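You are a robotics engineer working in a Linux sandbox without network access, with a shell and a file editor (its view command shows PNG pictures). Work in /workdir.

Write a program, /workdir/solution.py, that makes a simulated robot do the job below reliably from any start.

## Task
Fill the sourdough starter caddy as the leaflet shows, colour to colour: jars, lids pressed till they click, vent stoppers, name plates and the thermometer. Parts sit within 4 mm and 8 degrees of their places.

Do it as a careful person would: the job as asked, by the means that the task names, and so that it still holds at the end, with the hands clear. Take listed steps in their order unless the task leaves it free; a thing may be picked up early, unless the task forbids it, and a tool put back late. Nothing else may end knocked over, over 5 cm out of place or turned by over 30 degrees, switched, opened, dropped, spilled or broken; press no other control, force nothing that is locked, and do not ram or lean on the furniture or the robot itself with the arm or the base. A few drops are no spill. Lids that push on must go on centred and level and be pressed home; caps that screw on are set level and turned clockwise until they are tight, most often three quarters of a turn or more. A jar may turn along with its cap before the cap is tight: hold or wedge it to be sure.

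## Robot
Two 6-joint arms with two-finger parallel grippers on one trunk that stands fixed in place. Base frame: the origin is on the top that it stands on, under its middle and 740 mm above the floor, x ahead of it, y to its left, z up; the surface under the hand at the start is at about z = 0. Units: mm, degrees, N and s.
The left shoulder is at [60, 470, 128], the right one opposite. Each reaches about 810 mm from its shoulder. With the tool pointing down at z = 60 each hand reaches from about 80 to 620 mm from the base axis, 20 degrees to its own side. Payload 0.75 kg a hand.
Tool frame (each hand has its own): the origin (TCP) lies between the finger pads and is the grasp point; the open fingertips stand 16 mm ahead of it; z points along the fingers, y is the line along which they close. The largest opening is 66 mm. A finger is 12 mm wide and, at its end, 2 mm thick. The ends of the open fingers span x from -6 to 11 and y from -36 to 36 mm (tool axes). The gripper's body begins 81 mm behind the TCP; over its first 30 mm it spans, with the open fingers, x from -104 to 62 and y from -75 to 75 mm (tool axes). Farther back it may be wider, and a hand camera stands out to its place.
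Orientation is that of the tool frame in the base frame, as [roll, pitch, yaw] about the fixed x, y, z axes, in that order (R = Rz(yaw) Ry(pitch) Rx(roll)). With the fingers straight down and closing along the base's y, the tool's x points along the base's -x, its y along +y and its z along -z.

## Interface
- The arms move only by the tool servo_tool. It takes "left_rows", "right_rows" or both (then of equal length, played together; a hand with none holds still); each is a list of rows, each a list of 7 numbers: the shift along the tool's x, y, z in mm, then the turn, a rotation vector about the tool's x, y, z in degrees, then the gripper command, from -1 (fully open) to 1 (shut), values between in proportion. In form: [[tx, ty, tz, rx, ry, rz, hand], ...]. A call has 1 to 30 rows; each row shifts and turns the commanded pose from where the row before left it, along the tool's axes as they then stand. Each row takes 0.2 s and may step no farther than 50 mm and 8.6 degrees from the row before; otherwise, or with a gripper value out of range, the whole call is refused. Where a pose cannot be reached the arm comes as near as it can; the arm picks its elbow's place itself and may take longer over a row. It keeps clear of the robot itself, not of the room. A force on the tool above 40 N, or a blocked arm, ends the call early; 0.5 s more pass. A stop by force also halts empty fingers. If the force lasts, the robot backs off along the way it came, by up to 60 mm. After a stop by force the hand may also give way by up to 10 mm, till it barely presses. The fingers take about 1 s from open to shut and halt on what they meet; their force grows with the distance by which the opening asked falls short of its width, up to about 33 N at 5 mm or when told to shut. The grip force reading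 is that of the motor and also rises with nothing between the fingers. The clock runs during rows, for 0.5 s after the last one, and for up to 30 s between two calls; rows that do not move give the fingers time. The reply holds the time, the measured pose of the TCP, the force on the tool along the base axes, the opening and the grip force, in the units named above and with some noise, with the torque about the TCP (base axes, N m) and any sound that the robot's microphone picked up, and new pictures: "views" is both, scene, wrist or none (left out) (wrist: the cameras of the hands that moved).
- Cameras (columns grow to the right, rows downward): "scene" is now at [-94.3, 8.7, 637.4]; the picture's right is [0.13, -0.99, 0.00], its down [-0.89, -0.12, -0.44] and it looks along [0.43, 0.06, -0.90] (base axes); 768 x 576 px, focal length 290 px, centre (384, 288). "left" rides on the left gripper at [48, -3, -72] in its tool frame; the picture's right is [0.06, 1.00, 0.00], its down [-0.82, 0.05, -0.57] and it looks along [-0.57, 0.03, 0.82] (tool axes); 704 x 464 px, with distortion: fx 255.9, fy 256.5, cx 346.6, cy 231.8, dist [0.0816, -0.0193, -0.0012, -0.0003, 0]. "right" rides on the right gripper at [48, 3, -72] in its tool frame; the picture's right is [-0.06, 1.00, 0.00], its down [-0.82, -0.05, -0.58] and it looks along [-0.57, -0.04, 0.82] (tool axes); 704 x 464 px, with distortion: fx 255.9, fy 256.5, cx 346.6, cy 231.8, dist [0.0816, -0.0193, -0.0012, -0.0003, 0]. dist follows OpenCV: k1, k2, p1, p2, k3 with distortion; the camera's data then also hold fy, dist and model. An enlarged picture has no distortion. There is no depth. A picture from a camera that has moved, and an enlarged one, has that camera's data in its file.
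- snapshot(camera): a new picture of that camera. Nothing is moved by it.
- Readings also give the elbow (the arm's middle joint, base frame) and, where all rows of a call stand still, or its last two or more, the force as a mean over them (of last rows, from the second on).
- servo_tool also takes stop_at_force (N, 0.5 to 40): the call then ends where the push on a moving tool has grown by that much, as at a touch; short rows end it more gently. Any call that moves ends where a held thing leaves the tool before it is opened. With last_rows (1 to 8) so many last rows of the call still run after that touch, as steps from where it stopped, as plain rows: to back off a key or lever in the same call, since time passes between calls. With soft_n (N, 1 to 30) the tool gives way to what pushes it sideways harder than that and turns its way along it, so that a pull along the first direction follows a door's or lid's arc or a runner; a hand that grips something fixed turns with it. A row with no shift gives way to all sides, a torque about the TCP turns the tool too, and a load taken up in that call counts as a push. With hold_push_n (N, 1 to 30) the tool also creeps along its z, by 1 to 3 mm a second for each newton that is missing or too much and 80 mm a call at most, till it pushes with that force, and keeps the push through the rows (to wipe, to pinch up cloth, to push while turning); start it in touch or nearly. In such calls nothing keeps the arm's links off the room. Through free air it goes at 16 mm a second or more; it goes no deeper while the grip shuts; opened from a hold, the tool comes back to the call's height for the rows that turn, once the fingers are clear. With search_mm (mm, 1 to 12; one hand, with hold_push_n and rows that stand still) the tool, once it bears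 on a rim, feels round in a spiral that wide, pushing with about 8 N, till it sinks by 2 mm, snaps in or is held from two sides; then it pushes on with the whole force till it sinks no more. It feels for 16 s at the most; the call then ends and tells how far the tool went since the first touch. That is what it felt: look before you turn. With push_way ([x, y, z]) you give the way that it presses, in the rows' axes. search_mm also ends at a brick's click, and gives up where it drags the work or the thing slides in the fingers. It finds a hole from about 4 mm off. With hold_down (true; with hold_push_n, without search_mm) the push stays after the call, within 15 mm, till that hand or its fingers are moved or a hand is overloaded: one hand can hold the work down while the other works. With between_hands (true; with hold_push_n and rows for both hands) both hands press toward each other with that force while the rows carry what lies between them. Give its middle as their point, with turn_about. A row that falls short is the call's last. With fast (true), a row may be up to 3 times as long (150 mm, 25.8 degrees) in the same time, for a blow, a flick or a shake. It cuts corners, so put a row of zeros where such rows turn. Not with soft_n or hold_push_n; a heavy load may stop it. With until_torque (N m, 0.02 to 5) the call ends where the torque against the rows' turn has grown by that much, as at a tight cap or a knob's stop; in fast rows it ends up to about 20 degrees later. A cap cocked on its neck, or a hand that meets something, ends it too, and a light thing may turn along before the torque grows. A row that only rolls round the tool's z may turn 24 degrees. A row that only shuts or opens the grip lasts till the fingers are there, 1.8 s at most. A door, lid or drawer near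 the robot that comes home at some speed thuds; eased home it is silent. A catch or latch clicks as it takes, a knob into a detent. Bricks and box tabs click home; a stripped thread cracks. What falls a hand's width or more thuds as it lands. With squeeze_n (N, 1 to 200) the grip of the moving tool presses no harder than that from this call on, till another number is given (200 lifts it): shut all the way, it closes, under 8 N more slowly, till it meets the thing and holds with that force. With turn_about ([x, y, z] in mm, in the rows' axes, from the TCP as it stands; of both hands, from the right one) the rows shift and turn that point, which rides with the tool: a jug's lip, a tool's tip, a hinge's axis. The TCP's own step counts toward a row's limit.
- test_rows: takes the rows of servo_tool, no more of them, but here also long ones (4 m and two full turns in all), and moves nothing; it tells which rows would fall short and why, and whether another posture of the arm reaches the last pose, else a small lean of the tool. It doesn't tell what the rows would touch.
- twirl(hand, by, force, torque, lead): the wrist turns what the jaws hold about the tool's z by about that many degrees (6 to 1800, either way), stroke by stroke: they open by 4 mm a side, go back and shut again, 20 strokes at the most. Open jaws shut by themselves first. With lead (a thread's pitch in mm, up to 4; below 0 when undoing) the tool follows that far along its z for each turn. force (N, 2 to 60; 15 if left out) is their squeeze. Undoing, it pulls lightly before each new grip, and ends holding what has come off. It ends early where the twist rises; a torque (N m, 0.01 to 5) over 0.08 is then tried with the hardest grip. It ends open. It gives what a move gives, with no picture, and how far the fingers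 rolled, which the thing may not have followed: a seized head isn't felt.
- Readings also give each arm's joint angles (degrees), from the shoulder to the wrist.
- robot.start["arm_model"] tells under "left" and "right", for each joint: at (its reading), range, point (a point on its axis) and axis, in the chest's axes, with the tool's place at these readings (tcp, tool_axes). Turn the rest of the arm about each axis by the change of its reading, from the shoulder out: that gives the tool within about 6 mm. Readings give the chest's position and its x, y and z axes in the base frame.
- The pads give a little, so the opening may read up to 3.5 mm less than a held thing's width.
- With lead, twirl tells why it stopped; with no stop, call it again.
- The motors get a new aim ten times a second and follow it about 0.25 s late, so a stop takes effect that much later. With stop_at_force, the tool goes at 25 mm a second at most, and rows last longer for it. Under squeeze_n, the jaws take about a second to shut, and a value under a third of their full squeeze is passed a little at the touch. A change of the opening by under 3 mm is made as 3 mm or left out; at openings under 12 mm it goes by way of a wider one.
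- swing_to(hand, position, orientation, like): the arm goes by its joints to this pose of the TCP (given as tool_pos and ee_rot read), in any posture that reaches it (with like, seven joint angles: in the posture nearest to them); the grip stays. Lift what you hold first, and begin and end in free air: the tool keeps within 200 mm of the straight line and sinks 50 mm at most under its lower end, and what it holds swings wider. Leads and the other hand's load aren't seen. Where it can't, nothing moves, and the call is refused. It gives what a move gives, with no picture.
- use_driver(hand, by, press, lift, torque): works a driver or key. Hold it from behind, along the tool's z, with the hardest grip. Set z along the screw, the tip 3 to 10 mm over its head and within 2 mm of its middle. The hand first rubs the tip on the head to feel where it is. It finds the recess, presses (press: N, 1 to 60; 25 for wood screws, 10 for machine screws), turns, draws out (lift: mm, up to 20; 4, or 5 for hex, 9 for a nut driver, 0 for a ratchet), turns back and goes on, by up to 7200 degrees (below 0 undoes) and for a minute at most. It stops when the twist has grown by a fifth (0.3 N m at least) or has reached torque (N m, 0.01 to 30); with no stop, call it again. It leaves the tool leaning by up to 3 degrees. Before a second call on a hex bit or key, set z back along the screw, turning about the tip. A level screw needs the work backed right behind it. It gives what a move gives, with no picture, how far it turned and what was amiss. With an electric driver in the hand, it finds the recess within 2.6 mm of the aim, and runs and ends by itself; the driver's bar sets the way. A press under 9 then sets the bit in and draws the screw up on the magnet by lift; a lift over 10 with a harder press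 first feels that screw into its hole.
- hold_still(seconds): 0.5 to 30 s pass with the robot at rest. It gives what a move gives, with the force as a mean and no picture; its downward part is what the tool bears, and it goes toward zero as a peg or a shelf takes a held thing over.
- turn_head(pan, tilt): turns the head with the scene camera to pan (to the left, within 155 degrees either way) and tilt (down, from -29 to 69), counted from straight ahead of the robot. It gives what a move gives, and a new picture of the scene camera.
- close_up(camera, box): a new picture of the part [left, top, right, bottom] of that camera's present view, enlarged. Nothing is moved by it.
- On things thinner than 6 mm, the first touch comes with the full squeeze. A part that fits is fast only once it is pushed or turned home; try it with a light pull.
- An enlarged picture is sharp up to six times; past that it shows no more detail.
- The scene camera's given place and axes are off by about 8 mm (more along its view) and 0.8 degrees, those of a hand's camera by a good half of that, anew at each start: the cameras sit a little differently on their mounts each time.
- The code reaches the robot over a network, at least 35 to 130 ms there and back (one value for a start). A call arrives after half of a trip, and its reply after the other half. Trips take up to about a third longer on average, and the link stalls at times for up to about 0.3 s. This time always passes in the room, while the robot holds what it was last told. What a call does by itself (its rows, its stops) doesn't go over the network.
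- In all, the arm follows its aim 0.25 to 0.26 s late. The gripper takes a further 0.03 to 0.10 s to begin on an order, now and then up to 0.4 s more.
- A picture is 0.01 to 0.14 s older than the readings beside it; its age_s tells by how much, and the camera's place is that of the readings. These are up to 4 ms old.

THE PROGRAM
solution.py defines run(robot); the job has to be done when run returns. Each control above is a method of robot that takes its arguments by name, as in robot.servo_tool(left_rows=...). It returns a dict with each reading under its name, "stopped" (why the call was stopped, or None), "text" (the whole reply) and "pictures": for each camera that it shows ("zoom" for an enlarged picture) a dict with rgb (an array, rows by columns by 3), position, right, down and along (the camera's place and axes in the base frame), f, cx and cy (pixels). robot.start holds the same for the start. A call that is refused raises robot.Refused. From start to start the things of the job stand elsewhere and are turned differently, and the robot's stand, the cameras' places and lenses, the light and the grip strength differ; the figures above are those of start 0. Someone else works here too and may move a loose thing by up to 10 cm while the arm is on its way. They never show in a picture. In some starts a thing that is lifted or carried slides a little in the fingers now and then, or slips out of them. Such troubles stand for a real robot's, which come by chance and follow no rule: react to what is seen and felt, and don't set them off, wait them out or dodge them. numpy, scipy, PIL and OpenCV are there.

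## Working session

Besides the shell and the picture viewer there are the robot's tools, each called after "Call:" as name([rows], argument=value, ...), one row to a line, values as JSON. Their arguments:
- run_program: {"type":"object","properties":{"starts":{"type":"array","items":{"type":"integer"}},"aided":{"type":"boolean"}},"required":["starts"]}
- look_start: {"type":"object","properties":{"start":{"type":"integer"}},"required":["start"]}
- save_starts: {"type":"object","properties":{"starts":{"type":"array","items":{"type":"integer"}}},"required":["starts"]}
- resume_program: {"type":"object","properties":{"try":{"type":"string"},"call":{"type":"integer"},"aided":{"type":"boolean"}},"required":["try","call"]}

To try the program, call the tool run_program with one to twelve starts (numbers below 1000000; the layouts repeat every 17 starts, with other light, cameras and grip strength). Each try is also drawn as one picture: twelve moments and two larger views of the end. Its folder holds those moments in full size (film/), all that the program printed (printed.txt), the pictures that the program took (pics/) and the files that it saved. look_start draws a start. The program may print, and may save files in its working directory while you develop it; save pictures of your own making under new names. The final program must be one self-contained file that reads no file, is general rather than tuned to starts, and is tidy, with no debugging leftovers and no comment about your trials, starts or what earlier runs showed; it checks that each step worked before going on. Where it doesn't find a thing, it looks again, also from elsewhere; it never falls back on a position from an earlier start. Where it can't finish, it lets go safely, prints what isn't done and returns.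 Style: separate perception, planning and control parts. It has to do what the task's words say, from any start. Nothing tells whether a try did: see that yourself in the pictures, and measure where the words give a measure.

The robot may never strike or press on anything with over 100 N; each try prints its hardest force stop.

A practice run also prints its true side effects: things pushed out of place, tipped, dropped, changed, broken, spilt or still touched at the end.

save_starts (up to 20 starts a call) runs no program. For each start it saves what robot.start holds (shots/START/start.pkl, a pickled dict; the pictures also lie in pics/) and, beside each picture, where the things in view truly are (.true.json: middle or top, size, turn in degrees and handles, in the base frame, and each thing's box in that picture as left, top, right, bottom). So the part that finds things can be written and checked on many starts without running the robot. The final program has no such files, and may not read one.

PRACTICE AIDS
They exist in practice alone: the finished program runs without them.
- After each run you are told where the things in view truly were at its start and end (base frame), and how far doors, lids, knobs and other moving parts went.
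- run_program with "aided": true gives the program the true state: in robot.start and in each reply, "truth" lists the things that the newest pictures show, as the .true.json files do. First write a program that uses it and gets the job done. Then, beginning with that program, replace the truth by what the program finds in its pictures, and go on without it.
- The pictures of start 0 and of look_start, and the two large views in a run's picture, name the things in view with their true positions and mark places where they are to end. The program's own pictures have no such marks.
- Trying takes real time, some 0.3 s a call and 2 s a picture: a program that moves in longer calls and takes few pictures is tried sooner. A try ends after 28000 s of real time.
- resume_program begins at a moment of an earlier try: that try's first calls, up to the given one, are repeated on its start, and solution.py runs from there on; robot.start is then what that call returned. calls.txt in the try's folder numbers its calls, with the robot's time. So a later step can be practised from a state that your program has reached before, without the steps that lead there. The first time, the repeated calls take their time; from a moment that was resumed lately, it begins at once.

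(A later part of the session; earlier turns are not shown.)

View /workdir/v/a.png

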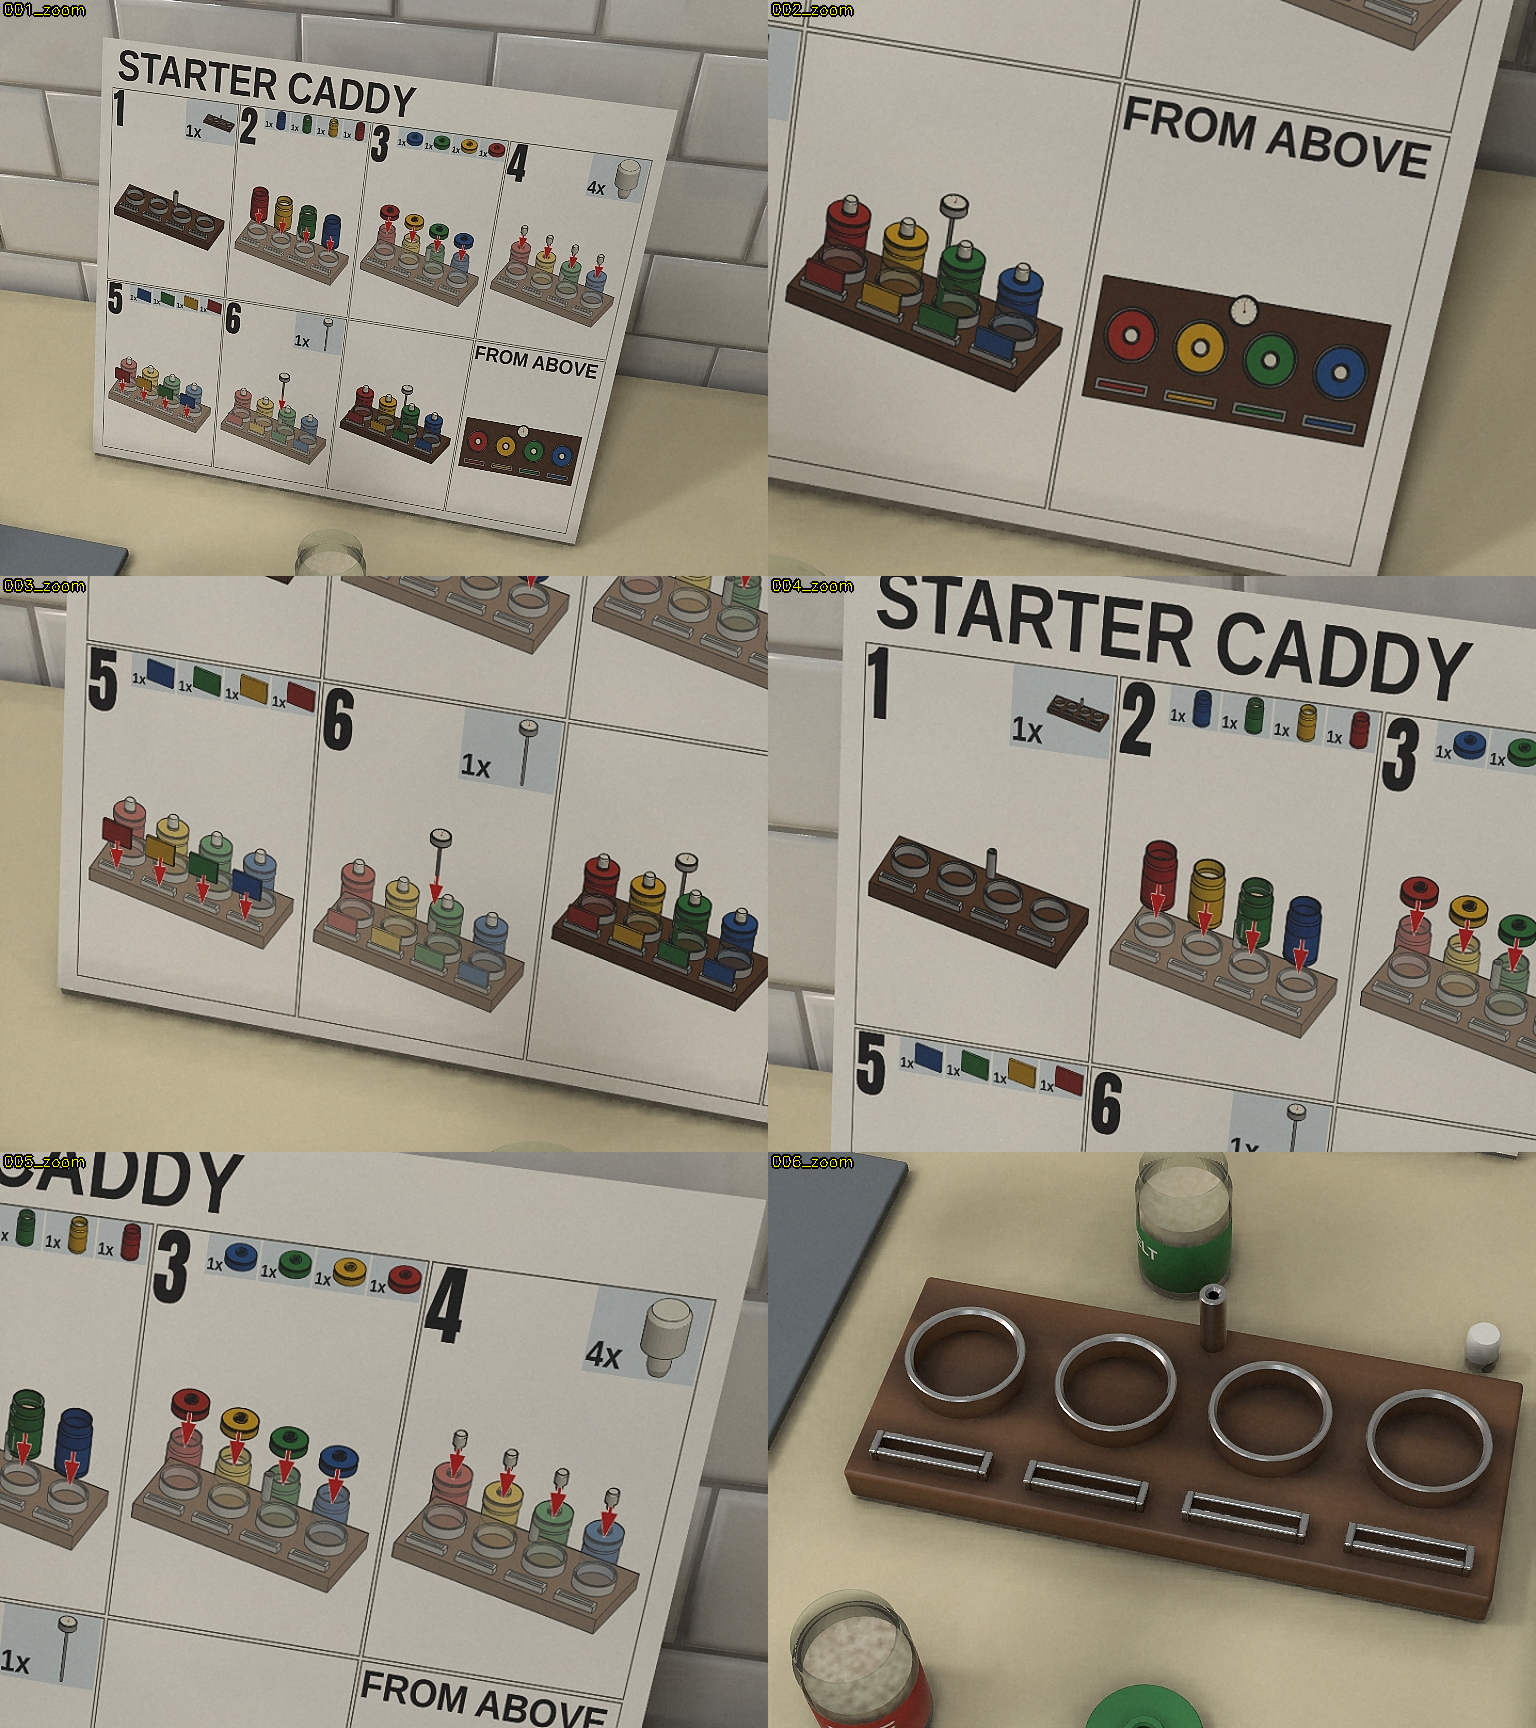

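View /workdir/v/b.png

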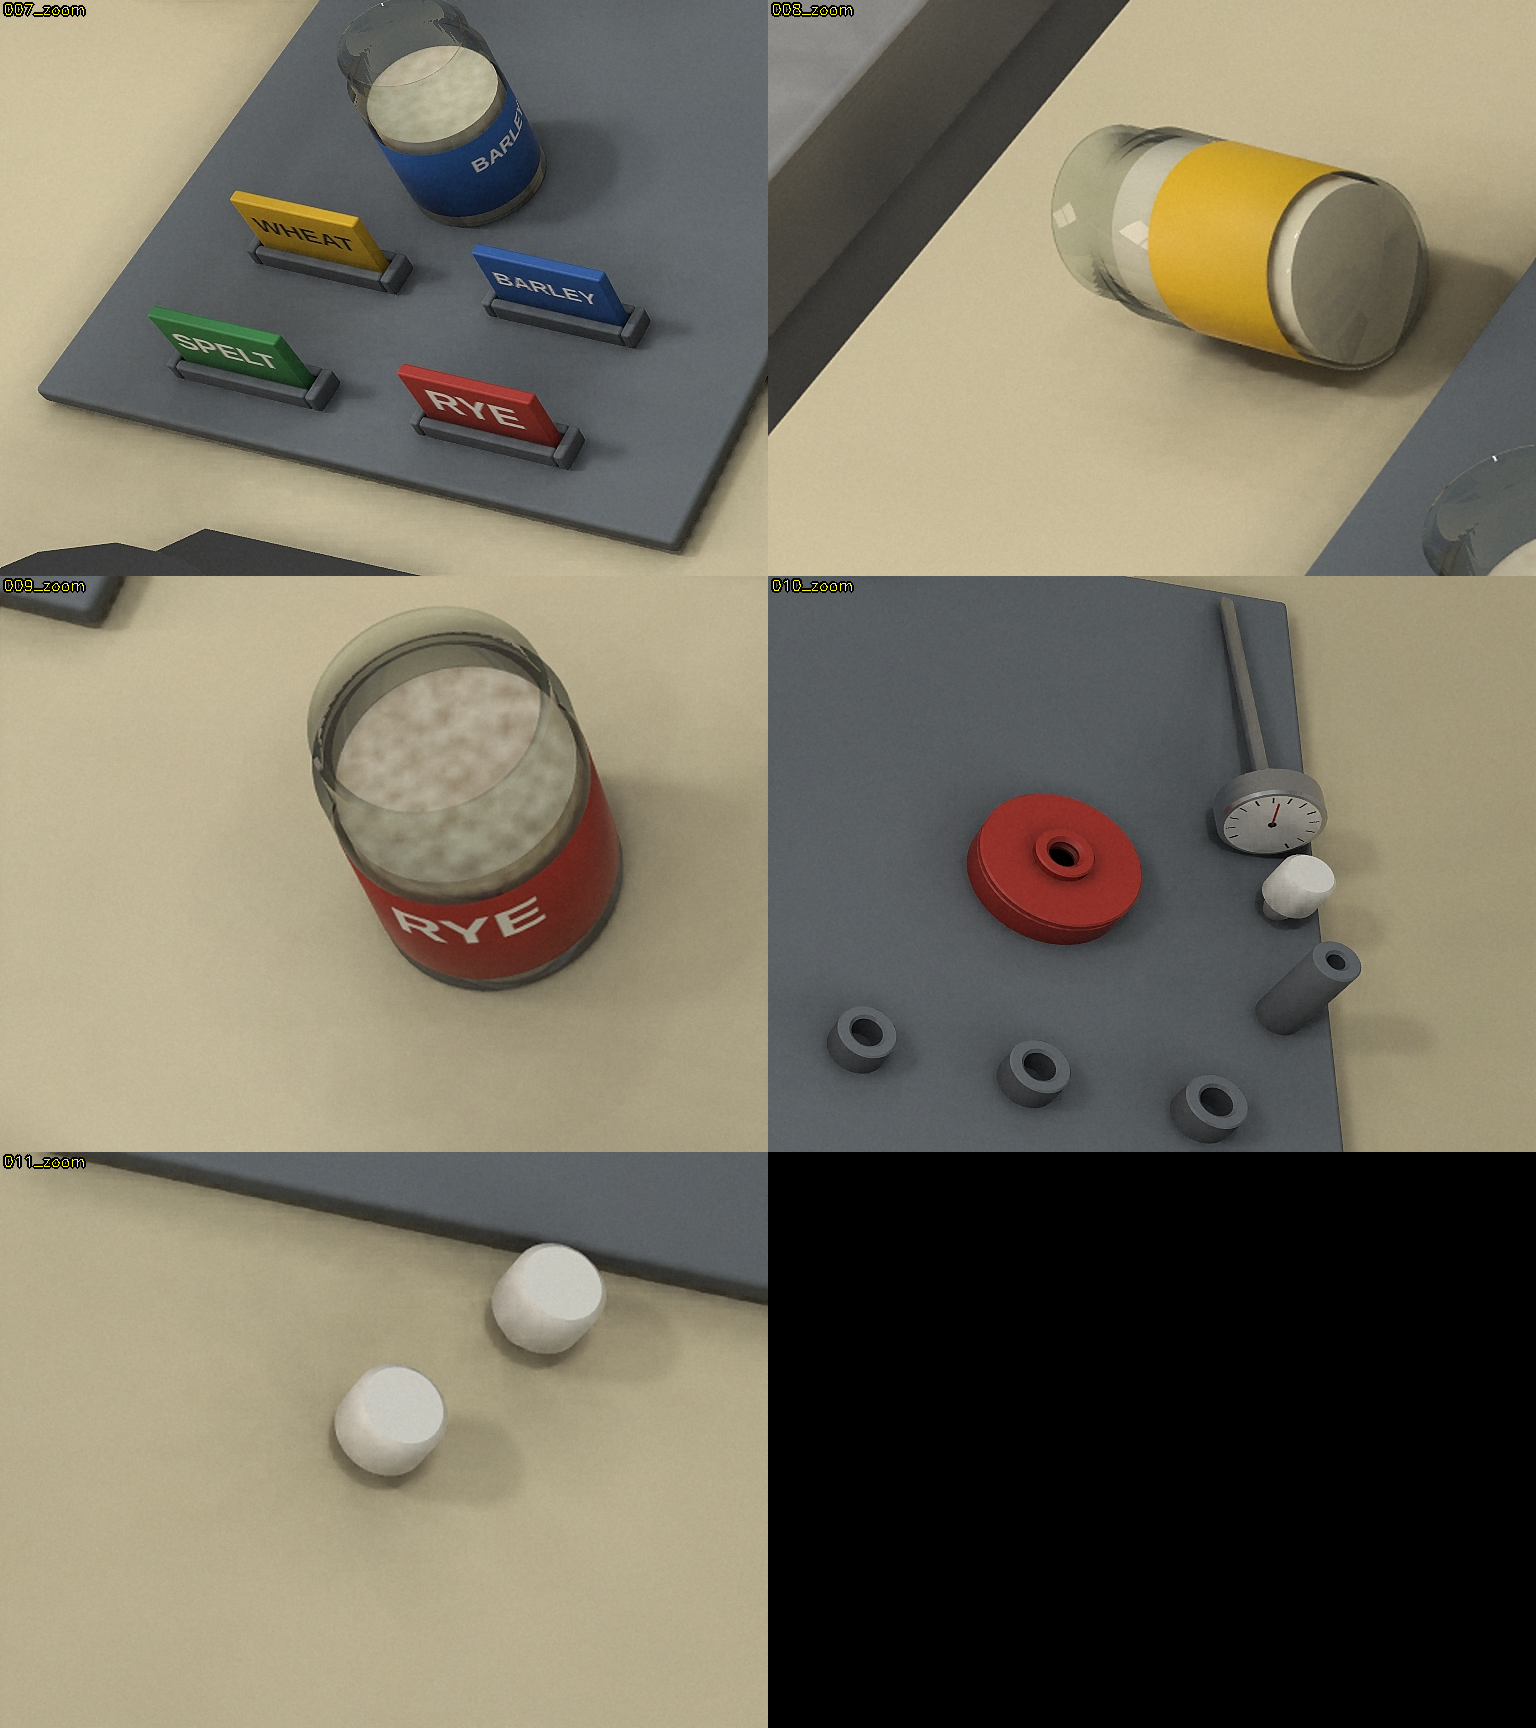

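```bash
cd /workdir && mkdir -p dev && cat > dev/xlib.py <<'EOF'
import numpy as np, time, pickle
from scipy.spatial.transform import Rotation as Rot
np.set_printoptions(precision=2, suppress=True, linewidth=200)
def T_(R,p):
    T=np.eye(4); T[:3,:3]=R; T[:3,3]=p; return T
def rv(v): return Rot.from_rotvec(np.radians(v)).as_matrix()
def logd(R): return np.degrees(Rot.from_matrix(R).as_rotvec())
DOWN=np.diag([-1.,1,-1])
def down(p,yaw=0,tilt=0,roll=0):
    return T_(rv([0,0,yaw])@rv([0,-tilt,0])@rv([roll,0,0])@DOWN,p)
def pose(r,h): return T_(Rot.from_euler('xyz',r[h+'_ee_rot'],degrees=True).as_matrix(),r[h+'_tool_pos'])
class Bot:
    def __init__(s,robot):
        s.robot=robot; s.r=robot.start; s.log=[]; s.n=0
        s.cmd={h:pose(s.r,h) for h in ('left','right')}; s.g={'left':-1.,'right':-1.}
        s.log.append(('start',{},s.strip(s.r),{h:c.copy() for h,c in s.cmd.items()},0))
    def strip(s,r):
        q=dict(r); q['pictures']={c:{k:v for k,v in p.items() if k!='rgb'} for c,p in r.get('pictures',{}).items()}
        return q
    def call(s,name,**kw):
        t=time.time()
        r=getattr(s.robot,name)(**kw); s.n+=1
        if 'left_tool_pos' in r: s.r=r
        s.dt=time.time()-t
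        s.log.append((name,kw,s.strip(r),{h:c.copy() for h,c in s.cmd.items()},s.dt))
        return r
    def save(s): pickle.dump(s.log,open('log.pkl','wb'))
    def rows(s,h,T,step=25,ang=8):
        A=s.cmd[h]; d=T[:3,3]-A[:3,3]; w=logd(A[:3,:3].T@T[:3,:3])
        n=max(1,int(np.ceil(max(np.linalg.norm(d)/step,np.linalg.norm(w)/ang))))
        R=A[:3,:3]; out=[]
        for i in range(n):
            out.append([*(R.T@d/n),*(w/n),s.g[h]]); R=R@rv(w/n)
        return [[float(x) for x in o] for o in out]
    def move(s,h,T,step=25,ang=8,still=0,**kw):
        rows=s.rows(h,T,step,ang)+[[0,0,0,0,0,0,s.g[h]]]*still; s.cmd[h]=T.copy()
        while len(rows)>30:
            s.call('servo_tool',**{h+'_rows':rows[:30]}); rows=rows[30:]
        return s.call('servo_tool',**{h+'_rows':rows},**kw)
    def shift(s,h,d,**kw):
        T=s.cmd[h].copy(); T[:3,3]+=d; return s.move(h,T,**kw)
    def grip(s,h,g,**kw):
        s.g[h]=g; return s.call('servo_tool',**{h+'_rows':[[0,0,0,0,0,0,g]]},**kw)
    def rep(s,h,tag=''):
        M=pose(s.r,h); C=s.cmd[h]; r=s.r
        print(s.n,tag,'t%.1f'%r['clock'],'pos',M[:3,3],'err',M[:3,3]-C[:3,3],logd(M[:3,:3]@C[:3,:3].T).round(1),'F',r[h+'_contact_force'],'w',r[h+'_width'],r['stopped'] or '','rt%.2f'%s.dt)
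EOF
cat > solution.py <<'EOF'
import sys; sys.path.insert(0,'/workdir/dev')
from xlib import *
def run(robot):
    b=Bot(robot); h='left'
    for i in range(3): b.shift(h,[0,0,0]); b.rep(h,'zero')
    b.move(h,down([330,100,250])); b.rep(h,'move'); print(b.r['text'])
    b.shift(h,[0,0,0]); b.rep(h,'zero')
    b.call('hold_still',seconds=2); b.rep(h,'hold')
    b.move(h,down([330,100,150])); b.rep(h,'move')
    b.shift(h,[0,0,0]); b.rep(h,'zero')
    b.call('hold_still',seconds=2); b.rep(h,'hold')
    for ax in range(3):
        for sg in (1,-1):
            for i in range(6):
                d=np.zeros(3); d[ax]=sg*1.5
                b.shift(h,d); b.rep(h,'s%d%+d'%(ax,sg))
    b.move(h,down([330,100,200],-60)); b.rep(h,'move')
    b.move(h,down([330,100,200],-60,45)); b.rep(h,'move')
    r=b.call('test_rows',left_rows=[[0,0,400,0,0,0,-1]]); print(r['text'])
    b.grip(h,1); b.rep(h,'shut')
    b.grip(h,0); b.rep(h,'half')
    b.grip(h,-0.5); b.rep(h,'3/4')
    b.grip(h,0.5); b.rep(h,'1/4')
    r=b.call('swing_to',hand=h,position=[350,400,250],orientation=[180,0,180]); b.cmd[h]=down([350,400,250]); b.rep(h,'swing')
    b.shift(h,[0,0,0]); b.rep(h,'zero')
    b.save()
EOF
```

```text
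(no output)
```

Call:
run_program(starts=[8], aided=true)

```text
start 8: the program ran to its end; ended at 51 s after 54 calls; force stops 0; side effects: none; picture: runs/004_start8/film.png
truly, at the start (base frame, mm): starter caddy middle [287.0, -6.0, 32.0], turned -88.0 degrees; rye starter jar middle [492.0, 257.0, 39.0], turned -86.0 degrees; vent stopper middle [180.0, -57.0, 13.0], turned -122.0 degrees; rye name plate middle [180.0, 255.0, 28.0], turned -90.0 degrees; wheat starter jar middle [414.0, 88.0, 39.0], turned 0.0 degrees; vent stopper middle [475.0, -253.0, 13.0], turned -126.0 degrees; wheat name plate middle [235.0, 355.0, 28.0], turned -90.0 degrees; spelt starter jar middle [1.0, 224.0, 39.0], turned 52.0 degrees; vent stopper middle [470.0, -216.0, 13.0], turned 7.0 degrees; spelt name plate middle [180.0, 355.0, 28.0], turned -90.0 degrees; barley starter jar middle [432.0, 494.0, 26.0], turned -179.0 degrees; vent stopper middle [283.0, -524.0, 13.0], turned 40.0 degrees; barley name plate middle [235.0, 255.0, 28.0], turned -90.0 degrees; dial thermometer middle [466.0, -336.0, 15.0], turned 15.0 degrees; red jar lid middle [360.0, -486.0, 16.0], turned -26.0 degrees; yellow jar lid middle [69.0, -97.0, 9.0], turned -147.0 degrees
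truly, at the end (base frame, mm): starter caddy middle [287.0, -6.0, 32.0], turned -88.0 degrees; rye starter jar middle [492.0, 257.0, 39.0], turned -86.0 degrees; vent stopper middle [180.0, -57.0, 13.0], turned -122.0 degrees; rye name plate middle [180.0, 255.0, 28.0], turned -90.0 degrees; wheat starter jar middle [414.0, 88.0, 39.0], turned 0.0 degrees; vent stopper middle [475.0, -253.0, 13.0], turned -126.0 degrees; wheat name plate middle [235.0, 355.0, 28.0], turned -90.0 degrees; spelt starter jar middle [1.0, 224.0, 39.0], turned 52.0 degrees; vent stopper middle [470.0, -216.0, 13.0], turned 7.0 degrees; spelt name plate middle [180.0, 355.0, 28.0], turned -90.0 degrees; barley starter jar middle [432.0, 494.0, 26.0], turned -179.0 degrees; vent stopper middle [283.0, -524.0, 13.0], turned 40.0 degrees; barley name plate middle [235.0, 255.0, 28.0], turned -90.0 degrees; dial thermometer middle [466.0, -336.0, 15.0], turned 15.0 degrees; red jar lid middle [360.0, -486.0, 16.0], turned -26.0 degrees; yellow jar lid middle [69.0, -97.0, 9.0], turned -147.0 degrees
rt1.14
33 s1-1 t29.6 pos [330.4 101.5 148.8] err [ 0.4  1.5 -1.2] [ 0.4  0.1 -0. ] F [-5.0, 7.1, -3.2] w 66.0  rt0.63
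34 s2+1 t30.4 pos [330.2 101.7 149.1] err [ 0.2  1.7 -2.4] [ 0.5  0.2 -0. ] F [-4.3, 6.5, -3.7] w 66.0  rt0.62
35 s2+1 t31.3 pos [330.3 101.8 150.6] err [ 0.3  1.8 -2.4] [ 0.5  0.2 -0. ] F [-4.6, 6.9, -4.4] w 66.0  rt0.71
36 s2+1 t32.1 pos [330.3 101.7 151.8] err [ 0.3  1.7 -2.7] [ 0.5  0.2 -0. ] F [-5.4, 6.5, -3.6] w 66.0  rt0.61
37 s2+1 t32.8 pos [330.3 101.4 153. ] err [ 0.3  1.4 -3. ] [ 0.5  0.2 -0. ] F [-4.8, 7.5, -4.6] w 66.0  rt0.72
38 s2+1 t33.6 pos [330.1 101.6 153.2] err [ 0.1  1.6 -4.3] [ 0.6  0.3 -0. ] F [-3.4, 5.2, -4.3] w 66.0  rt0.58
39 s2+1 t34.4 pos [330.  102.  154.1] err [ 0.   2.  -4.9] [ 0.7  0.3 -0.1] F [-3.4, 5.8, -4.8] w 66.0  rt1.18
40 s2-1 t35.1 pos [330.1 101.7 154.5] err [ 0.1  1.7 -3. ] [ 0.6  0.3 -0. ] F [-4.7, 7.6, -3.3] w 66.0  rt0.65
41 s2-1 t35.9 pos [330.1 101.  154.8] err [ 0.1  1.  -1.2] [ 0.5  0.2 -0. ] F [-0.3, -0.1, -0.4] w 66.0  rt0.62
42 s2-1 t36.6 pos [330.5 100.5 154.8] err [0.5 0.5 0.3] [ 0.4  0.1 -0.1] F [-0.3, -0.6, 1.4] w 66.0  rt0.56
43 s2-1 t37.4 pos [331.5  99.7 154.6] err [ 1.5 -0.3  1.6] [ 0.1 -0.1  0. ] F [2.9, -3.9, 3.0] w 66.0  rt0.54
44 s2-1 t38.2 pos [331.3  99.7 153.8] err [ 1.3 -0.3  2.3] [ 0.1 -0.1  0. ] F [4.4, -4.4, 4.0] w 66.0  rt0.49
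45 s2-1 t38.9 pos [331.   99.6 152.6] err [ 1.  -0.4  2.6] [ 0.1 -0.1  0. ] F [3.1, -4.6, 3.6] w 66.0  rt0.55
46 move t41.1 pos [330.1 100.6 192. ] err [ 0.1  0.6 -8. ] [1.  0.3 0.6] F [-2.0, 3.6, -3.8] w 66.0  rt2.01
47 move t42.8 pos [329.9  97.6 193.8] err [-0.1 -2.4 -6.2] [ 1.1  0.8 -0.1] F [5.6, -7.8, 1.5] w 66.0  rt1.39
left hand would fall short: row 1 (row 1: joint 2 at its end (1 is at the shoulder); short by 20.0 mm and 0.0 degrees; another posture of the arm reaches the last pose)
49 shut t44.5 pos [329.5  98.  193.3] err [-0.5 -2.  -6.7] [ 0.6  0.6 -0.3] F [6.4, -7.8, 1.3] w 0.0  rt1.25
50 half t45.8 pos [330.2  98.9 193.1] err [ 0.2 -1.1 -6.9] [ 0.7  0.4 -0.1] F [5.1, -5.0, 0.4] w 33.0  rt1.64
51 3/4 t46.8 pos [330.2  99.  193.1] err [ 0.2 -1.  -6.9] [ 0.7  0.4 -0.1] F [4.6, -5.9, -0.3] w 49.0  rt0.82
52 1/4 t48.0 pos [330.1  99.1 193.2] err [ 0.1 -0.9 -6.8] [ 0.7  0.4 -0.1] F [3.6, -4.9, -0.8] w 16.0  rt0.70
53 swing t50.0 pos [351.1 397.8 237.2] err [  1.1  -2.2 -12.8] [ 0.4  2.2 -0.5] F [0.2, -0.6, -4.1] w 16.0  rt1.56
54 zero t50.7 pos [351.1 398.3 237.7] err [  1.1  -1.7 -12.3] [ 0.6  2.2 -0.4] F [0.6, -0.3, -4.8] w 16.0  rt1.13
```

```bash
cd /workdir; cat $(ls -d runs/* | tail -1)/printed.txt
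```

```text
1 zero t0.8 pos [327.4 136.2 219.1] err [ 0.3 -0.3  0. ] [-0.  -0.1  0. ] F [3.1, -3.2, 2.6] w 66.0  rt0.77
2 zero t1.5 pos [327.3 136.3 219. ] err [ 0.2 -0.2 -0.1] [-0.  -0.1  0. ] F [2.2, -3.4, 2.8] w 66.0  rt0.69
3 zero t2.3 pos [327.3 136.3 218.9] err [ 0.2 -0.2 -0.2] [0. 0. 0.] F [1.7, -1.9, 2.2] w 66.0  rt0.58
4 move t3.2 pos [328.4 101.9 252.3] err [-1.6  1.9  2.3] [-0.1 -0.2 -0.1] F [-6.8, 10.3, -7.0] w 66.0  rt0.92
clock: 3.2
left_tool_pos: [328.4, 101.9, 252.3]
left_ee_rot: [-179.9, 0.2, 179.9]
left_contact_force: [-6.8, 10.3, -7.0]
left_torque: [-0.09, 0.0, -0.02]
left_width: 66.0
left_finger_force: 0.1
left_joint angles: [53.9, 20.8, 0.0, 56.8, 0.0, 102.3, 53.8]
left_elbow: [155.0, 339.0, 387.0]
right_tool_pos: [339.8, -98.5, 218.8]
right_ee_rot: [-179.3, -0.6, 180.0]
right_contact_force: [-2.4, -2.9, -1.8]
right_torque: [0.03, -0.11, 0.01]
right_width: 66.0
right_finger_force: 0.2
right_joint angles: [53.0, 22.7, 0.0, 60.3, 0.1, 97.9, 52.9]
right_elbow: [162.9, -334.0, 382.0]
left joints allow a turn about the tool's z of: [220.0, -120.0]
chest position: [0.0, 0.0, 128.0]
chest axes: [[1.0, 0.0, 0.0], [0.0, 1.0, 0.0], [0.0, 0.0, 1.0]]
head pan, tilt: [-2.9, 62.1]
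5 zero t4.0 pos [328.7 101.1 253. ] err [-1.3  1.1  3. ] [-0.2 -0.2 -0.1] F [-7.8, 10.9, -7.6] w 66.0  rt0.81
6 hold t6.6 pos [328.8 100.8 253.3] err [-1.2  0.8  3.3] [-0.2 -0.2 -0.1] F [-5.2, 9.4, -5.2] w 66.0  rt1.93
7 move t7.9 pos [331.4  97.4 154. ] err [ 1.4 -2.6  4. ] [ 0.  -0.1 -0. ] F [3.7, -3.9, 3.8] w 66.0  rt1.87
8 zero t8.7 pos [330.8  97.3 153. ] err [ 0.8 -2.7  3. ] [ 0.  -0.1 -0. ] F [3.9, -4.8, 3.1] w 66.0  rt0.62
9 hold t11.3 pos [330.3  97.8 152.5] err [ 0.3 -2.2  2.5] [ 0.1 -0.  -0.1] F [3.4, -3.3, 2.7] w 66.0  rt1.83
10 s0+1 t12.0 pos [330.4  97.7 152.4] err [-1.1 -2.3  2.4] [ 0.1 -0.1 -0.1] F [2.3, -4.2, 3.6] w 66.0  rt0.79
11 s0+1 t12.8 pos [331.2  98.1 152.2] err [-1.8 -1.9  2.2] [ 0.1 -0.  -0. ] F [0.9, -1.4, 2.2] w 66.0  rt1.38
12 s0+1 t13.6 pos [332.   98.8 152.1] err [-2.5 -1.2  2.1] [ 0.1 -0.  -0. ] F [-1.4, 1.6, -0.8] w 66.0  rt0.64
13 s0+1 t14.3 pos [333.2  99.4 152.1] err [-2.8 -0.6  2.1] [ 0.1 -0.1  0. ] F [-4.5, 4.6, -0.1] w 66.0  rt0.86
14 s0+1 t15.1 pos [334.   99.6 152.2] err [-3.5 -0.4  2.2] [ 0.  -0.1 -0. ] F [-6.9, 9.4, -3.0] w 66.0  rt0.64
15 s0+1 t15.9 pos [335.6 100.4 152.3] err [-3.4  0.4  2.3] [ 0.  -0.1 -0. ] F [-6.8, 9.3, -3.2] w 66.0  rt0.70
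16 s0-1 t16.6 pos [335.8 100.3 152.4] err [-1.7  0.3  2.4] [ 0.  -0.1 -0. ] F [-6.4, 7.5, -1.8] w 66.0  rt0.61
17 s0-1 t17.4 pos [335.8 100.2 152.4] err [-0.2  0.2  2.4] [ 0.  -0.1 -0. ] F [-2.1, 1.0, -0.4] w 66.0  rt0.67
18 s0-1 t18.1 pos [335.8 100.3 152.4] err [1.3 0.3 2.4] [ 0.  -0.1 -0. ] F [0.8, 0.3, 1.8] w 66.0  rt1.27
19 s0-1 t18.9 pos [335.5 100.1 152.2] err [2.5 0.1 2.2] [ 0.  -0.1 -0. ] F [4.8, -3.0, 2.3] w 66.0  rt0.79
20 s0-1 t19.7 pos [333.4  99.6 150.4] err [ 1.9 -0.4  0.4] [ 0.2 -0.  -0. ] F [4.7, -4.1, 3.7] w 66.0  rt0.68
21 s0-1 t20.4 pos [331.9  99.5 149.3] err [ 1.9 -0.5 -0.7] [ 0.3  0.1 -0. ] F [5.5, -5.4, 2.5] w 66.0  rt0.71
22 s1+1 t21.2 pos [331.  100.6 146.4] err [ 1.  -0.9 -3.6] [ 0.5  0.2 -0. ] F [5.0, -7.0, 2.8] w 66.0  rt0.55
23 s1+1 t22.0 pos [330.4 101.5 144.9] err [ 0.4 -1.5 -5.1] [ 0.7  0.4 -0. ] F [6.3, -7.7, 2.1] w 66.0  rt0.75
24 s1+1 t22.7 pos [329.6 102.4 142.8] err [-0.4 -2.1 -7.2] [ 0.9  0.5 -0. ] F [5.4, -9.6, 2.3] w 66.0  rt0.79
25 s1+1 t23.5 pos [329.5 103.4 142. ] err [-0.5 -2.6 -8. ] [ 1.   0.6 -0. ] F [7.3, -10.6, 2.7] w 66.0  rt1.29
26 s1+1 t24.3 pos [330.3 105.4 140.4] err [ 0.3 -2.1 -9.6] [ 1.2  0.8 -0. ] F [7.8, -10.3, 1.3] w 66.0  rt0.60
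27 s1+1 t25.1 pos [329.9 106.2 139.4] err [ -0.1  -2.8 -10.6] [ 1.2  0.8 -0. ] F [8.6, -11.3, 2.2] w 66.0  rt0.45
28 s1-1 t25.8 pos [329.9 106.9 139.8] err [ -0.1  -0.6 -10.2] [ 1.2  0.8 -0. ] F [5.9, -7.6, 0.2] w 66.0  rt0.54
29 s1-1 t26.6 pos [329.9 106.8 140. ] err [ -0.1   0.8 -10. ] [ 1.2  0.8 -0. ] F [-0.1, -1.2, -2.8] w 66.0  rt0.72
30 s1-1 t27.4 pos [329.9 106.7 140.3] err [-0.1  2.2 -9.7] [ 1.2  0.7 -0. ] F [-2.0, 3.3, -4.6] w 66.0  rt0.60
31 s1-1 t28.1 pos [329.8 104.9 143. ] err [-0.2  1.9 -7. ] [ 1.   0.6 -0. ] F [-2.8, 3.7, -4.5] w 66.0  rt0.58
32 s1-1 t28.9 pos [330.3 103.7 145.4] err [ 0.3  2.2 -4.6] [ 0.7  0.3 -0. ] F [-4.2, 5.6, -4.4] w 66.0  rt1.14
33 s1-1 t29.6 pos [330.4 101.5 148.8] err [ 0.4  1.5 -1.2] [ 0.4  0.1 -0. ] F [-5.0, 7.1, -3.2] w 66.0  rt0.63
34 s2+1 t30.4 pos [330.2 101.7 149.1] err [ 0.2  1.7 -2.4] [ 0.5  0.2 -0. ] F [-4.3, 6.5, -3.7] w 66.0  rt0.62
35 s2+1 t31.3 pos [330.3 101.8 150.6] err [ 0.3  1.8 -2.4] [ 0.5  0.2 -0. ] F [-4.6, 6.9, -4.4] w 66.0  rt0.71
36 s2+1 t32.1 pos [330.3 101.7 151.8] err [ 0.3  1.7 -2.7] [ 0.5  0.2 -0. ] F [-5.4, 6.5, -3.6] w 66.0  rt0.61
37 s2+1 t32.8 pos [330.3 101.4 153. ] err [ 0.3  1.4 -3. ] [ 0.5  0.2 -0. ] F [-4.8, 7.5, -4.6] w 66.0  rt0.72
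38 s2+1 t33.6 pos [330.1 101.6 153.2] err [ 0.1  1.6 -4.3] [ 0.6  0.3 -0. ] F [-3.4, 5.2, -4.3] w 66.0  rt0.58
39 s2+1 t34.4 pos [330.  102.  154.1] err [ 0.   2.  -4.9] [ 0.7  0.3 -0.1] F [-3.4, 5.8, -4.8] w 66.0  rt1.18
40 s2-1 t35.1 pos [330.1 101.7 154.5] err [ 0.1  1.7 -3. ] [ 0.6  0.3 -0. ] F [-4.7, 7.6, -3.3] w 66.0  rt0.65
41 s2-1 t35.9 pos [330.1 101.  154.8] err [ 0.1  1.  -1.2] [ 0.5  0.2 -0. ] F [-0.3, -0.1, -0.4] w 66.0  rt0.62
42 s2-1 t36.6 pos [330.5 100.5 154.8] err [0.5 0.5 0.3] [ 0.4  0.1 -0.1] F [-0.3, -0.6, 1.4] w 66.0  rt0.56
43 s2-1 t37.4 pos [331.5  99.7 154.6] err [ 1.5 -0.3  1.6] [ 0.1 -0.1  0. ] F [2.9, -3.9, 3.0] w 66.0  rt0.54
44 s2-1 t38.2 pos [331.3  99.7 153.8] err [ 1.3 -0.3  2.3] [ 0.1 -0.1  0. ] F [4.4, -4.4, 4.0] w 66.0  rt0.49
45 s2-1 t38.9 pos [331.   99.6 152.6] err [ 1.  -0.4  2.6] [ 0.1 -0.1  0. ] F [3.1, -4.6, 3.6] w 66.0  rt0.55
46 move t41.1 pos [330.1 100.6 192. ] err [ 0.1  0.6 -8. ] [1.  0.3 0.6] F [-2.0, 3.6, -3.8] w 66.0  rt2.01
47 move t42.8 pos [329.9  97.6 193.8] err [-0.1 -2.4 -6.2] [ 1.1  0.8 -0.1] F [5.6, -7.8, 1.5] w 66.0  rt1.39
left hand would fall short: row 1 (row 1: joint 2 at its end (1 is at the shoulder); short by 20.0 mm and 0.0 degrees; another posture of the arm reaches the last pose)
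49 shut t44.5 pos [329.5  98.  193.3] err [-0.5 -2.  -6.7] [ 0.6  0.6 -0.3] F [6.4, -7.8, 1.3] w 0.0  rt1.25
50 half t45.8 pos [330.2  98.9 193.1] err [ 0.2 -1.1 -6.9] [ 0.7  0.4 -0.1] F [5.1, -5.0, 0.4] w 33.0  rt1.64
51 3/4 t46.8 pos [330.2  99.  193.1] err [ 0.2 -1.  -6.9] [ 0.7  0.4 -0.1] F [4.6, -5.9, -0.3] w 49.0  rt0.82
52 1/4 t48.0 pos [330.1  99.1 193.2] err [ 0.1 -0.9 -6.8] [ 0.7  0.4 -0.1] F [3.6, -4.9, -0.8] w 16.0  rt0.70
53 swing t50.0 pos [351.1 397.8 237.2] err [  1.1  -2.2 -12.8] [ 0.4  2.2 -0.5] F [0.2, -0.6, -4.1] w 16.0  rt1.56
54 zero t50.7 pos [351.1 398.3 237.7] err [  1.1  -1.7 -12.3] [ 0.6  2.2 -0.4] F [0.6, -0.3, -4.8] w 16.0  rt1.13
```

```bash
cd /workdir && cat >> dev/xlib.py <<'EOF'

# ---- kinematics: q = [waist (about +z), shoulder, elbow, forearm roll, wrist pitch, wrist roll], degrees
L1=np.hypot(300,59.55); A1=np.degrees(np.arctan2(59.55,300)); L2=300.; L3=199.7
SH={'left':np.array([60,470,128.]),'right':np.array([60,-470,128.])}
def Rz(a): return rv([0,0,a])
def Ry(a): return rv([0,a,0])
def fk(h,q,full=False):
    R0=Rz(q[0]); R1=R0@Ry(q[1]+A1); e=SH[h]+R1[:,2]*L1
    R2=R0@Ry(q[1]+q[2]); w=e+R2[:,2]*L2
    R3=R2@Rz(q[3]); R4=R3@Ry(q[4]); R5=R4@Rz(q[5])
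    T=T_(R5,w+R5[:,2]*L3)
    if full: return T,[SH[h],SH[h],e,w,w,w],[R0[:,2],R0[:,1],R0[:,1],R2[:,2],R3[:,1],R4[:,2]]
    return T
def ik(h,T,flip=False):
    w=T[:3,3]-T[:3,2]*L3-SH[h]; q0=np.degrees(np.arctan2(w[1],w[0])); r=np.hypot(w[0],w[1]); d=np.hypot(r,w[2])
    c=np.clip((d*d-L1*L1-L2*L2)/(2*L1*L2),-1,1); b=np.arccos(c)
    a=np.degrees(np.arctan2(r,w[2])-np.arctan2(L2*np.sin(b),L1+L2*np.cos(b)))
    q1=a-A1; q2=np.degrees(b)+A1
    M=(Rz(q0)@Ry(q1+q2)).T@T[:3,:3]
    q4=np.degrees(np.arccos(np.clip(M[2,2],-1,1))); q3=np.degrees(np.arctan2(M[1,2],M[0,2])); q5=np.degrees(np.arctan2(M[2,1],-M[2,0]))
    return np.array([q0,q1,q2,q3,q4,q5])
def qread(r,h):
    q=np.array(r[h+'_joint angles'])[[0,1,3,4,5,6]]
    return q*(np.array([-1,1,1,-1,1,-1]) if h=='left' else 1)
def jac(h,q):
    T,P,A=fk(h,q,True)
    return np.array([np.r_[np.cross(a,T[:3,3]-p),a] for p,a in zip(P,A)]).T
EOF
cd dev && python3 -c "
from xlib import *
L=pickle.load(open('../runs/004_start8/log.pkl','rb'))
h='left'
print(fk(h,qread(L[0][2],h))-pose(L[0][2],h)); print(fk('right',qread(L[0][2],'right'))-pose(L[0][2],'right'))
print(ik(h,pose(L[47][2],h)),qread(L[47][2],h))
for i,(n,kw,r,c,dt) in enumerate(L):
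    if 'clock' not in r: continue
    qc=ik(h,c[h]); qm=ik(h,pose(r,h))
    J=jac(h,qm); tau=J.T@np.r_[np.array(r[h+'_contact_force'])/1000,r[h+'_torque']]
    print(i,'cmd',qc[:3],'m',qm[:3],'e',qm-qc,'tau',tau)
"
```

```text
[[ 0.   -0.   -0.   -0.06]
 [-0.   -0.    0.    0.18]
 [ 0.    0.    0.    0.26]
 [ 0.    0.    0.    0.  ]]
[[-0.   -0.    0.   -0.07]
 [-0.   -0.   -0.    0.11]
 [-0.   -0.    0.    0.44]
 [ 0.    0.    0.    0.  ]]
[-51.41  -4.09 112.21 -12.65  29.12  17.33] [-51.5  -4.1 112.2 -12.5  29.2  17.2]
0 cmd [-51.31  13.89  73.46] m [-51.31  13.89  73.46] e [0. 0. 0. 0. 0. 0.] tau [-0.15 -0.04 -0.02 -0.07  0.01 -0.  ]
1 cmd [-51.31  13.89  73.46] m [-51.34  13.93  73.4 ] e [-0.03  0.04 -0.06  0.08 -0.04 -0.03] tau [ 0.18 -0.52 -1.41  0.01 -0.69  0.  ]
2 cmd [-51.31  13.89  73.46] m [-51.34  13.9   73.46] e [-0.03  0.01  0.    0.08 -0.08 -0.03] tau [-0.18 -0.61 -1.37 -0.11 -0.58  0.01]
3 cmd [-51.31  13.89  73.46] m [-51.31  13.95  73.42] e [ 0.    0.06 -0.04  0.   -0.01  0.  ] tau [ 0.05 -0.54 -0.96 -0.02 -0.34  0.01]
4 cmd [-53.88  21.42  56.24] m [-53.95  20.73  56.85] e [-0.07 -0.69  0.62  0.1  -0.13  0.06] tau [0.24 1.58 3.65 0.05 2.39 0.02]
5 cmd [-53.88  21.42  56.24] m [-53.95  20.91  56.44] e [-0.07 -0.51  0.2   0.04  0.02  0.04] tau [ 0.02  1.6   3.84 -0.01  2.49  0.03]
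6 cmd [-53.88  21.42  56.24] m [-53.96  21.    56.23] e [-0.08 -0.41 -0.    0.04  0.13  0.03] tau [0.6  0.86 2.77 0.21 1.96 0.01]
7 cmd [-53.88  20.43  76.97] m [-53.97  20.89  75.49] e [-0.08  0.46 -1.48  0.08  0.96 -0.09] tau [ 0.31 -1.47 -2.23  0.1  -0.92  0.01]
8 cmd [-53.88  20.43  76.97] m [-54.03  20.86  75.73] e [-0.15  0.43 -1.23  0.08  0.75 -0.16] tau [ 0.13 -1.03 -2.13 -0.   -1.    0.02]
9 cmd [-53.88  20.43  76.97] m [-54.04  20.83  75.88] e [-0.16  0.39 -1.09  0.06  0.78 -0.06] tau [ 0.35 -0.94 -1.72  0.15 -0.75  0.02]
10 cmd [-53.73  20.61  76.69] m [-54.07  20.82  75.91] e [-0.34  0.2  -0.78  0.14  0.59 -0.26] tau [-0.26 -1.3  -1.95 -0.16 -0.71 -0.02]
11 cmd [-53.58  20.8   76.41] m [-53.92  20.89  75.83] e [-0.35  0.1  -0.58  0.06  0.56 -0.35] tau [-0.02 -0.8  -0.87 -0.07 -0.16 -0.02]
12 cmd [-53.43  20.98  76.12] m [-53.79  20.88  75.88] e [-0.36 -0.1  -0.25  0.06  0.43 -0.37] tau [-0.04  0.44  0.86 -0.06  0.55 -0.04]
13 cmd [-53.28  21.16  75.84] m [-53.66  20.88  75.87] e [-0.38 -0.28  0.03  0.14  0.27 -0.4 ] tau [-0.36 -0.08  1.56 -0.21  1.3  -0.05]
14 cmd [-53.13  21.35  75.55] m [-53.54  20.89  75.84] e [-0.41 -0.46  0.29  0.08  0.11 -0.42] tau [ 0.05  0.99  3.52 -0.03  2.22 -0.03]
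15 cmd [-52.98  21.53  75.26] m [-53.32  20.95  75.73] e [-0.34 -0.59  0.47  0.08  0.06 -0.35] tau [ 0.09  1.14  3.6   0.    2.25 -0.04]
16 cmd [-53.13  21.35  75.55] m [-53.31  20.99  75.65] e [-0.18 -0.36  0.1   0.08  0.2  -0.19] tau [-0.28  0.58  2.83 -0.17  1.95 -0.02]
17 cmd [-53.28  21.16  75.84] m [-53.32  21.    75.62] e [-0.04 -0.16 -0.21  0.08  0.31 -0.05] tau [-0.49  0.26  0.73 -0.27  0.54 -0.01]
18 cmd [-53.43  20.98  76.12] m [-53.31  20.99  75.65] e [ 0.12  0.01 -0.47  0.08  0.41  0.11] tau [ 0.37 -0.73 -0.5   0.14  0.04  0.01]
19 cmd [-53.58  20.8   76.41] m [-53.36  20.99  75.69] e [ 0.22  0.19 -0.72  0.08  0.47  0.21] tau [ 0.9  -0.74 -1.73  0.39 -0.86  0.05]
20 cmd [-53.73  20.61  76.69] m [-53.62  21.02  75.99] e [ 0.11  0.4  -0.7   0.12  0.46  0.1 ] tau [ 0.61 -1.37 -2.34  0.23 -1.02  0.01]
21 cmd [-53.88  20.43  76.97] m [-53.77  20.98  76.26] e [ 0.11  0.54 -0.71  0.1   0.46  0.1 ] tau [ 0.57 -0.79 -2.35  0.25 -1.32  0.  ]
22 cmd [-53.77  20.19  77.34] m [-53.79  20.92  76.9 ] e [-0.02  0.74 -0.44  0.14  0.23 -0.04] tau [-0.04 -0.88 -2.65 -0.06 -1.47 -0.01]
23 cmd [-53.66  19.94  77.72] m [-53.77  20.94  77.16] e [-0.11  1.   -0.56  0.09  0.36 -0.12] tau [ 0.26 -0.6  -2.83  0.07 -1.78 -0.02]
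24 cmd [-53.55  19.7   78.09] m [-53.8   20.92  77.61] e [-0.25  1.22 -0.49  0.13  0.28 -0.27] tau [-0.57 -0.7  -3.16 -0.31 -1.99 -0.03]
25 cmd [-53.43  19.45  78.47] m [-53.73  20.87  77.85] e [-0.29  1.41 -0.62  0.11  0.37 -0.3 ] tau [-0.17 -0.87 -3.76 -0.12 -2.38 -0.01]
26 cmd [-53.32  19.21  78.83] m [-53.48  20.89  78.13] e [-0.16  1.67 -0.7   0.07  0.47 -0.16] tau [ 0.06 -0.23 -3.37 -0.02 -2.37  0.  ]
27 cmd [-53.21  18.97  79.2 ] m [-53.46  20.74  78.55] e [-0.25  1.77 -0.65  0.07  0.32 -0.26] tau [ 0.1  -0.64 -3.96  0.02 -2.63 -0.02]
28 cmd [-53.32  19.21  78.83] m [-53.41  20.62  78.66] e [-0.09  1.4  -0.17  0.07  0.21 -0.09] tau [ 0.12  0.08 -2.39  0.04 -1.86 -0.03]
29 cmd [-53.43  19.45  78.47] m [-53.42  20.63  78.61] e [0.02 1.17 0.15 0.07 0.12 0.02] tau [-0.39  1.24  0.55 -0.18 -0.23  0.03]
30 cmd [-53.55  19.7   78.09] m [-53.46  20.59  78.61] e [ 0.09  0.89  0.51  0.15 -0.02  0.07] tau [0.12 1.81 2.07 0.09 0.52 0.04]
31 cmd [-53.66  19.94  77.72] m [-53.59  20.63  78.02] e [0.07 0.69 0.3  0.11 0.17 0.06] tau [-0.02  1.79  2.27 -0.05  0.72  0.  ]
32 cmd [-53.77  20.19  77.34] m [-53.65  20.52  77.73] e [0.12 0.33 0.38 0.17 0.03 0.1 ] tau [-0.03  1.67  2.78 -0.05  1.17  0.01]
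33 cmd [-53.88  20.43  76.97] m [-53.8   20.54  77.04] e [0.08 0.1  0.07 0.16 0.21 0.06] tau [ 0.11  1.05  2.8  -0.02  1.5  -0.03]
34 cmd [-53.88  20.39  76.74] m [-53.79  20.57  76.93] e [0.09 0.18 0.19 0.13 0.15 0.07] tau [0.15 1.34 2.77 0.02 1.36 0.02]
35 cmd [-53.88  20.36  76.51] m [-53.78  20.53  76.71] e [0.1  0.17 0.2  0.14 0.15 0.09] tau [0.16 1.63 3.08 0.06 1.46 0.01]
36 cmd [-53.88  20.32  76.27] m [-53.78  20.51  76.5 ] e [0.1  0.19 0.22 0.13 0.11 0.08] tau [-0.27  1.21  2.82 -0.11  1.44  0.04]
37 cmd [-53.88  20.29  76.04] m [-53.81  20.53  76.24] e [0.08 0.25 0.2  0.13 0.08 0.06] tau [0.21 1.68 3.25 0.07 1.57 0.05]
38 cmd [-53.88  20.25  75.8 ] m [-53.8   20.57  76.14] e [0.08 0.32 0.34 0.11 0.   0.07] tau [ 0.16  1.6   2.52  0.03  1.02 -0.01]
39 cmd [-53.88  20.22  75.56] m [-53.81  20.53  76.03] e [ 0.07  0.31  0.47  0.17 -0.04  0.16] tau [0.29 1.84 2.8  0.13 1.14 0.02]
40 cmd [-53.88  20.25  75.8 ] m [-53.79  20.52  75.96] e [0.09 0.27 0.16 0.11 0.23 0.08] tau [0.32 1.27 3.05 0.12 1.77 0.  ]
41 cmd [-53.88  20.29  76.04] m [-53.85  20.53  75.89] e [ 0.03  0.25 -0.15  0.13  0.42  0.01] tau [-0.14  0.35  0.31 -0.1   0.18  0.  ]
42 cmd [-53.88  20.32  76.27] m [-53.86  20.56  75.84] e [ 0.02  0.24 -0.43  0.16  0.57  0.1 ] tau [-0.28 -0.47 -0.32 -0.16  0.11  0.01]
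43 cmd [-53.88  20.36  76.51] m [-53.81  20.57  75.88] e [ 0.07  0.21 -0.63  0.14  0.44  0.05] tau [ 0.02 -0.98 -1.76  0.   -0.71  0.  ]
44 cmd [-53.88  20.39  76.74] m [-53.83  20.56  76.04] e [ 0.05  0.17 -0.7   0.14  0.55  0.03] tau [ 0.37 -1.45 -2.41  0.17 -1.    0.07]
45 cmd [-53.88  20.43  76.97] m [-53.87  20.57  76.26] e [ 0.01  0.14 -0.71  0.14  0.6  -0.01] tau [-0.12 -1.31 -2.17 -0.05 -0.9   0.02]
46 cmd [-53.88  19.92  68.18] m [-53.95  20.54  68.76] e [-0.07  0.62  0.58  0.29 -0.23 -0.67] tau [ 0.25  1.38  1.83  0.11  0.71 -0.02]
47 cmd [-51.17  -5.2  112.85] m [-51.41  -4.09 112.21] e [-0.25  1.11 -0.64  0.57  0.79 -0.63] tau [-0.04  0.03 -2.83 -0.13 -1.48  0.01]
49 cmd [-51.17  -5.2  112.85] m [-51.29  -4.3  112.79] e [-0.12  0.9  -0.06 -0.41  0.03  0.44] tau [ 0.24  0.3  -2.72 -0.07 -1.39  0.01]
50 cmd [-51.17  -5.2  112.85] m [-51.27  -4.36 112.91] e [-0.11  0.84  0.06  0.15 -0.11 -0.04] tau [ 0.5   0.46 -1.68 -0.02 -0.92 -0.03]
51 cmd [-51.17  -5.2  112.85] m [-51.26  -4.38 112.92] e [-0.1   0.82  0.07  0.14 -0.11 -0.02] tau [ 0.1   0.69 -1.59 -0.06 -0.96 -0.01]
52 cmd [-51.17  -5.2  112.85] m [-51.27  -4.41 112.94] e [-0.1   0.79  0.09  0.15 -0.09 -0.03] tau [ 0.01  0.81 -1.06 -0.11 -0.71 -0.05]
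53 cmd [-51.17  -5.2  112.85] m [-13.85  -9.78  99.21] e [ 37.32  -4.58 -13.64  13.11  64.47 -31.3 ] tau [-0.15  1.11  0.98 -0.18 -0.25 -0.01]
54 cmd [-13.57 -11.46  98.43] m [-13.88  -9.77  99.11] e [-0.31  1.69  0.67  0.07 -0.08  0.1 ] tau [-0.03  1.3   1.06 -0.05 -0.38 -0.01]
```

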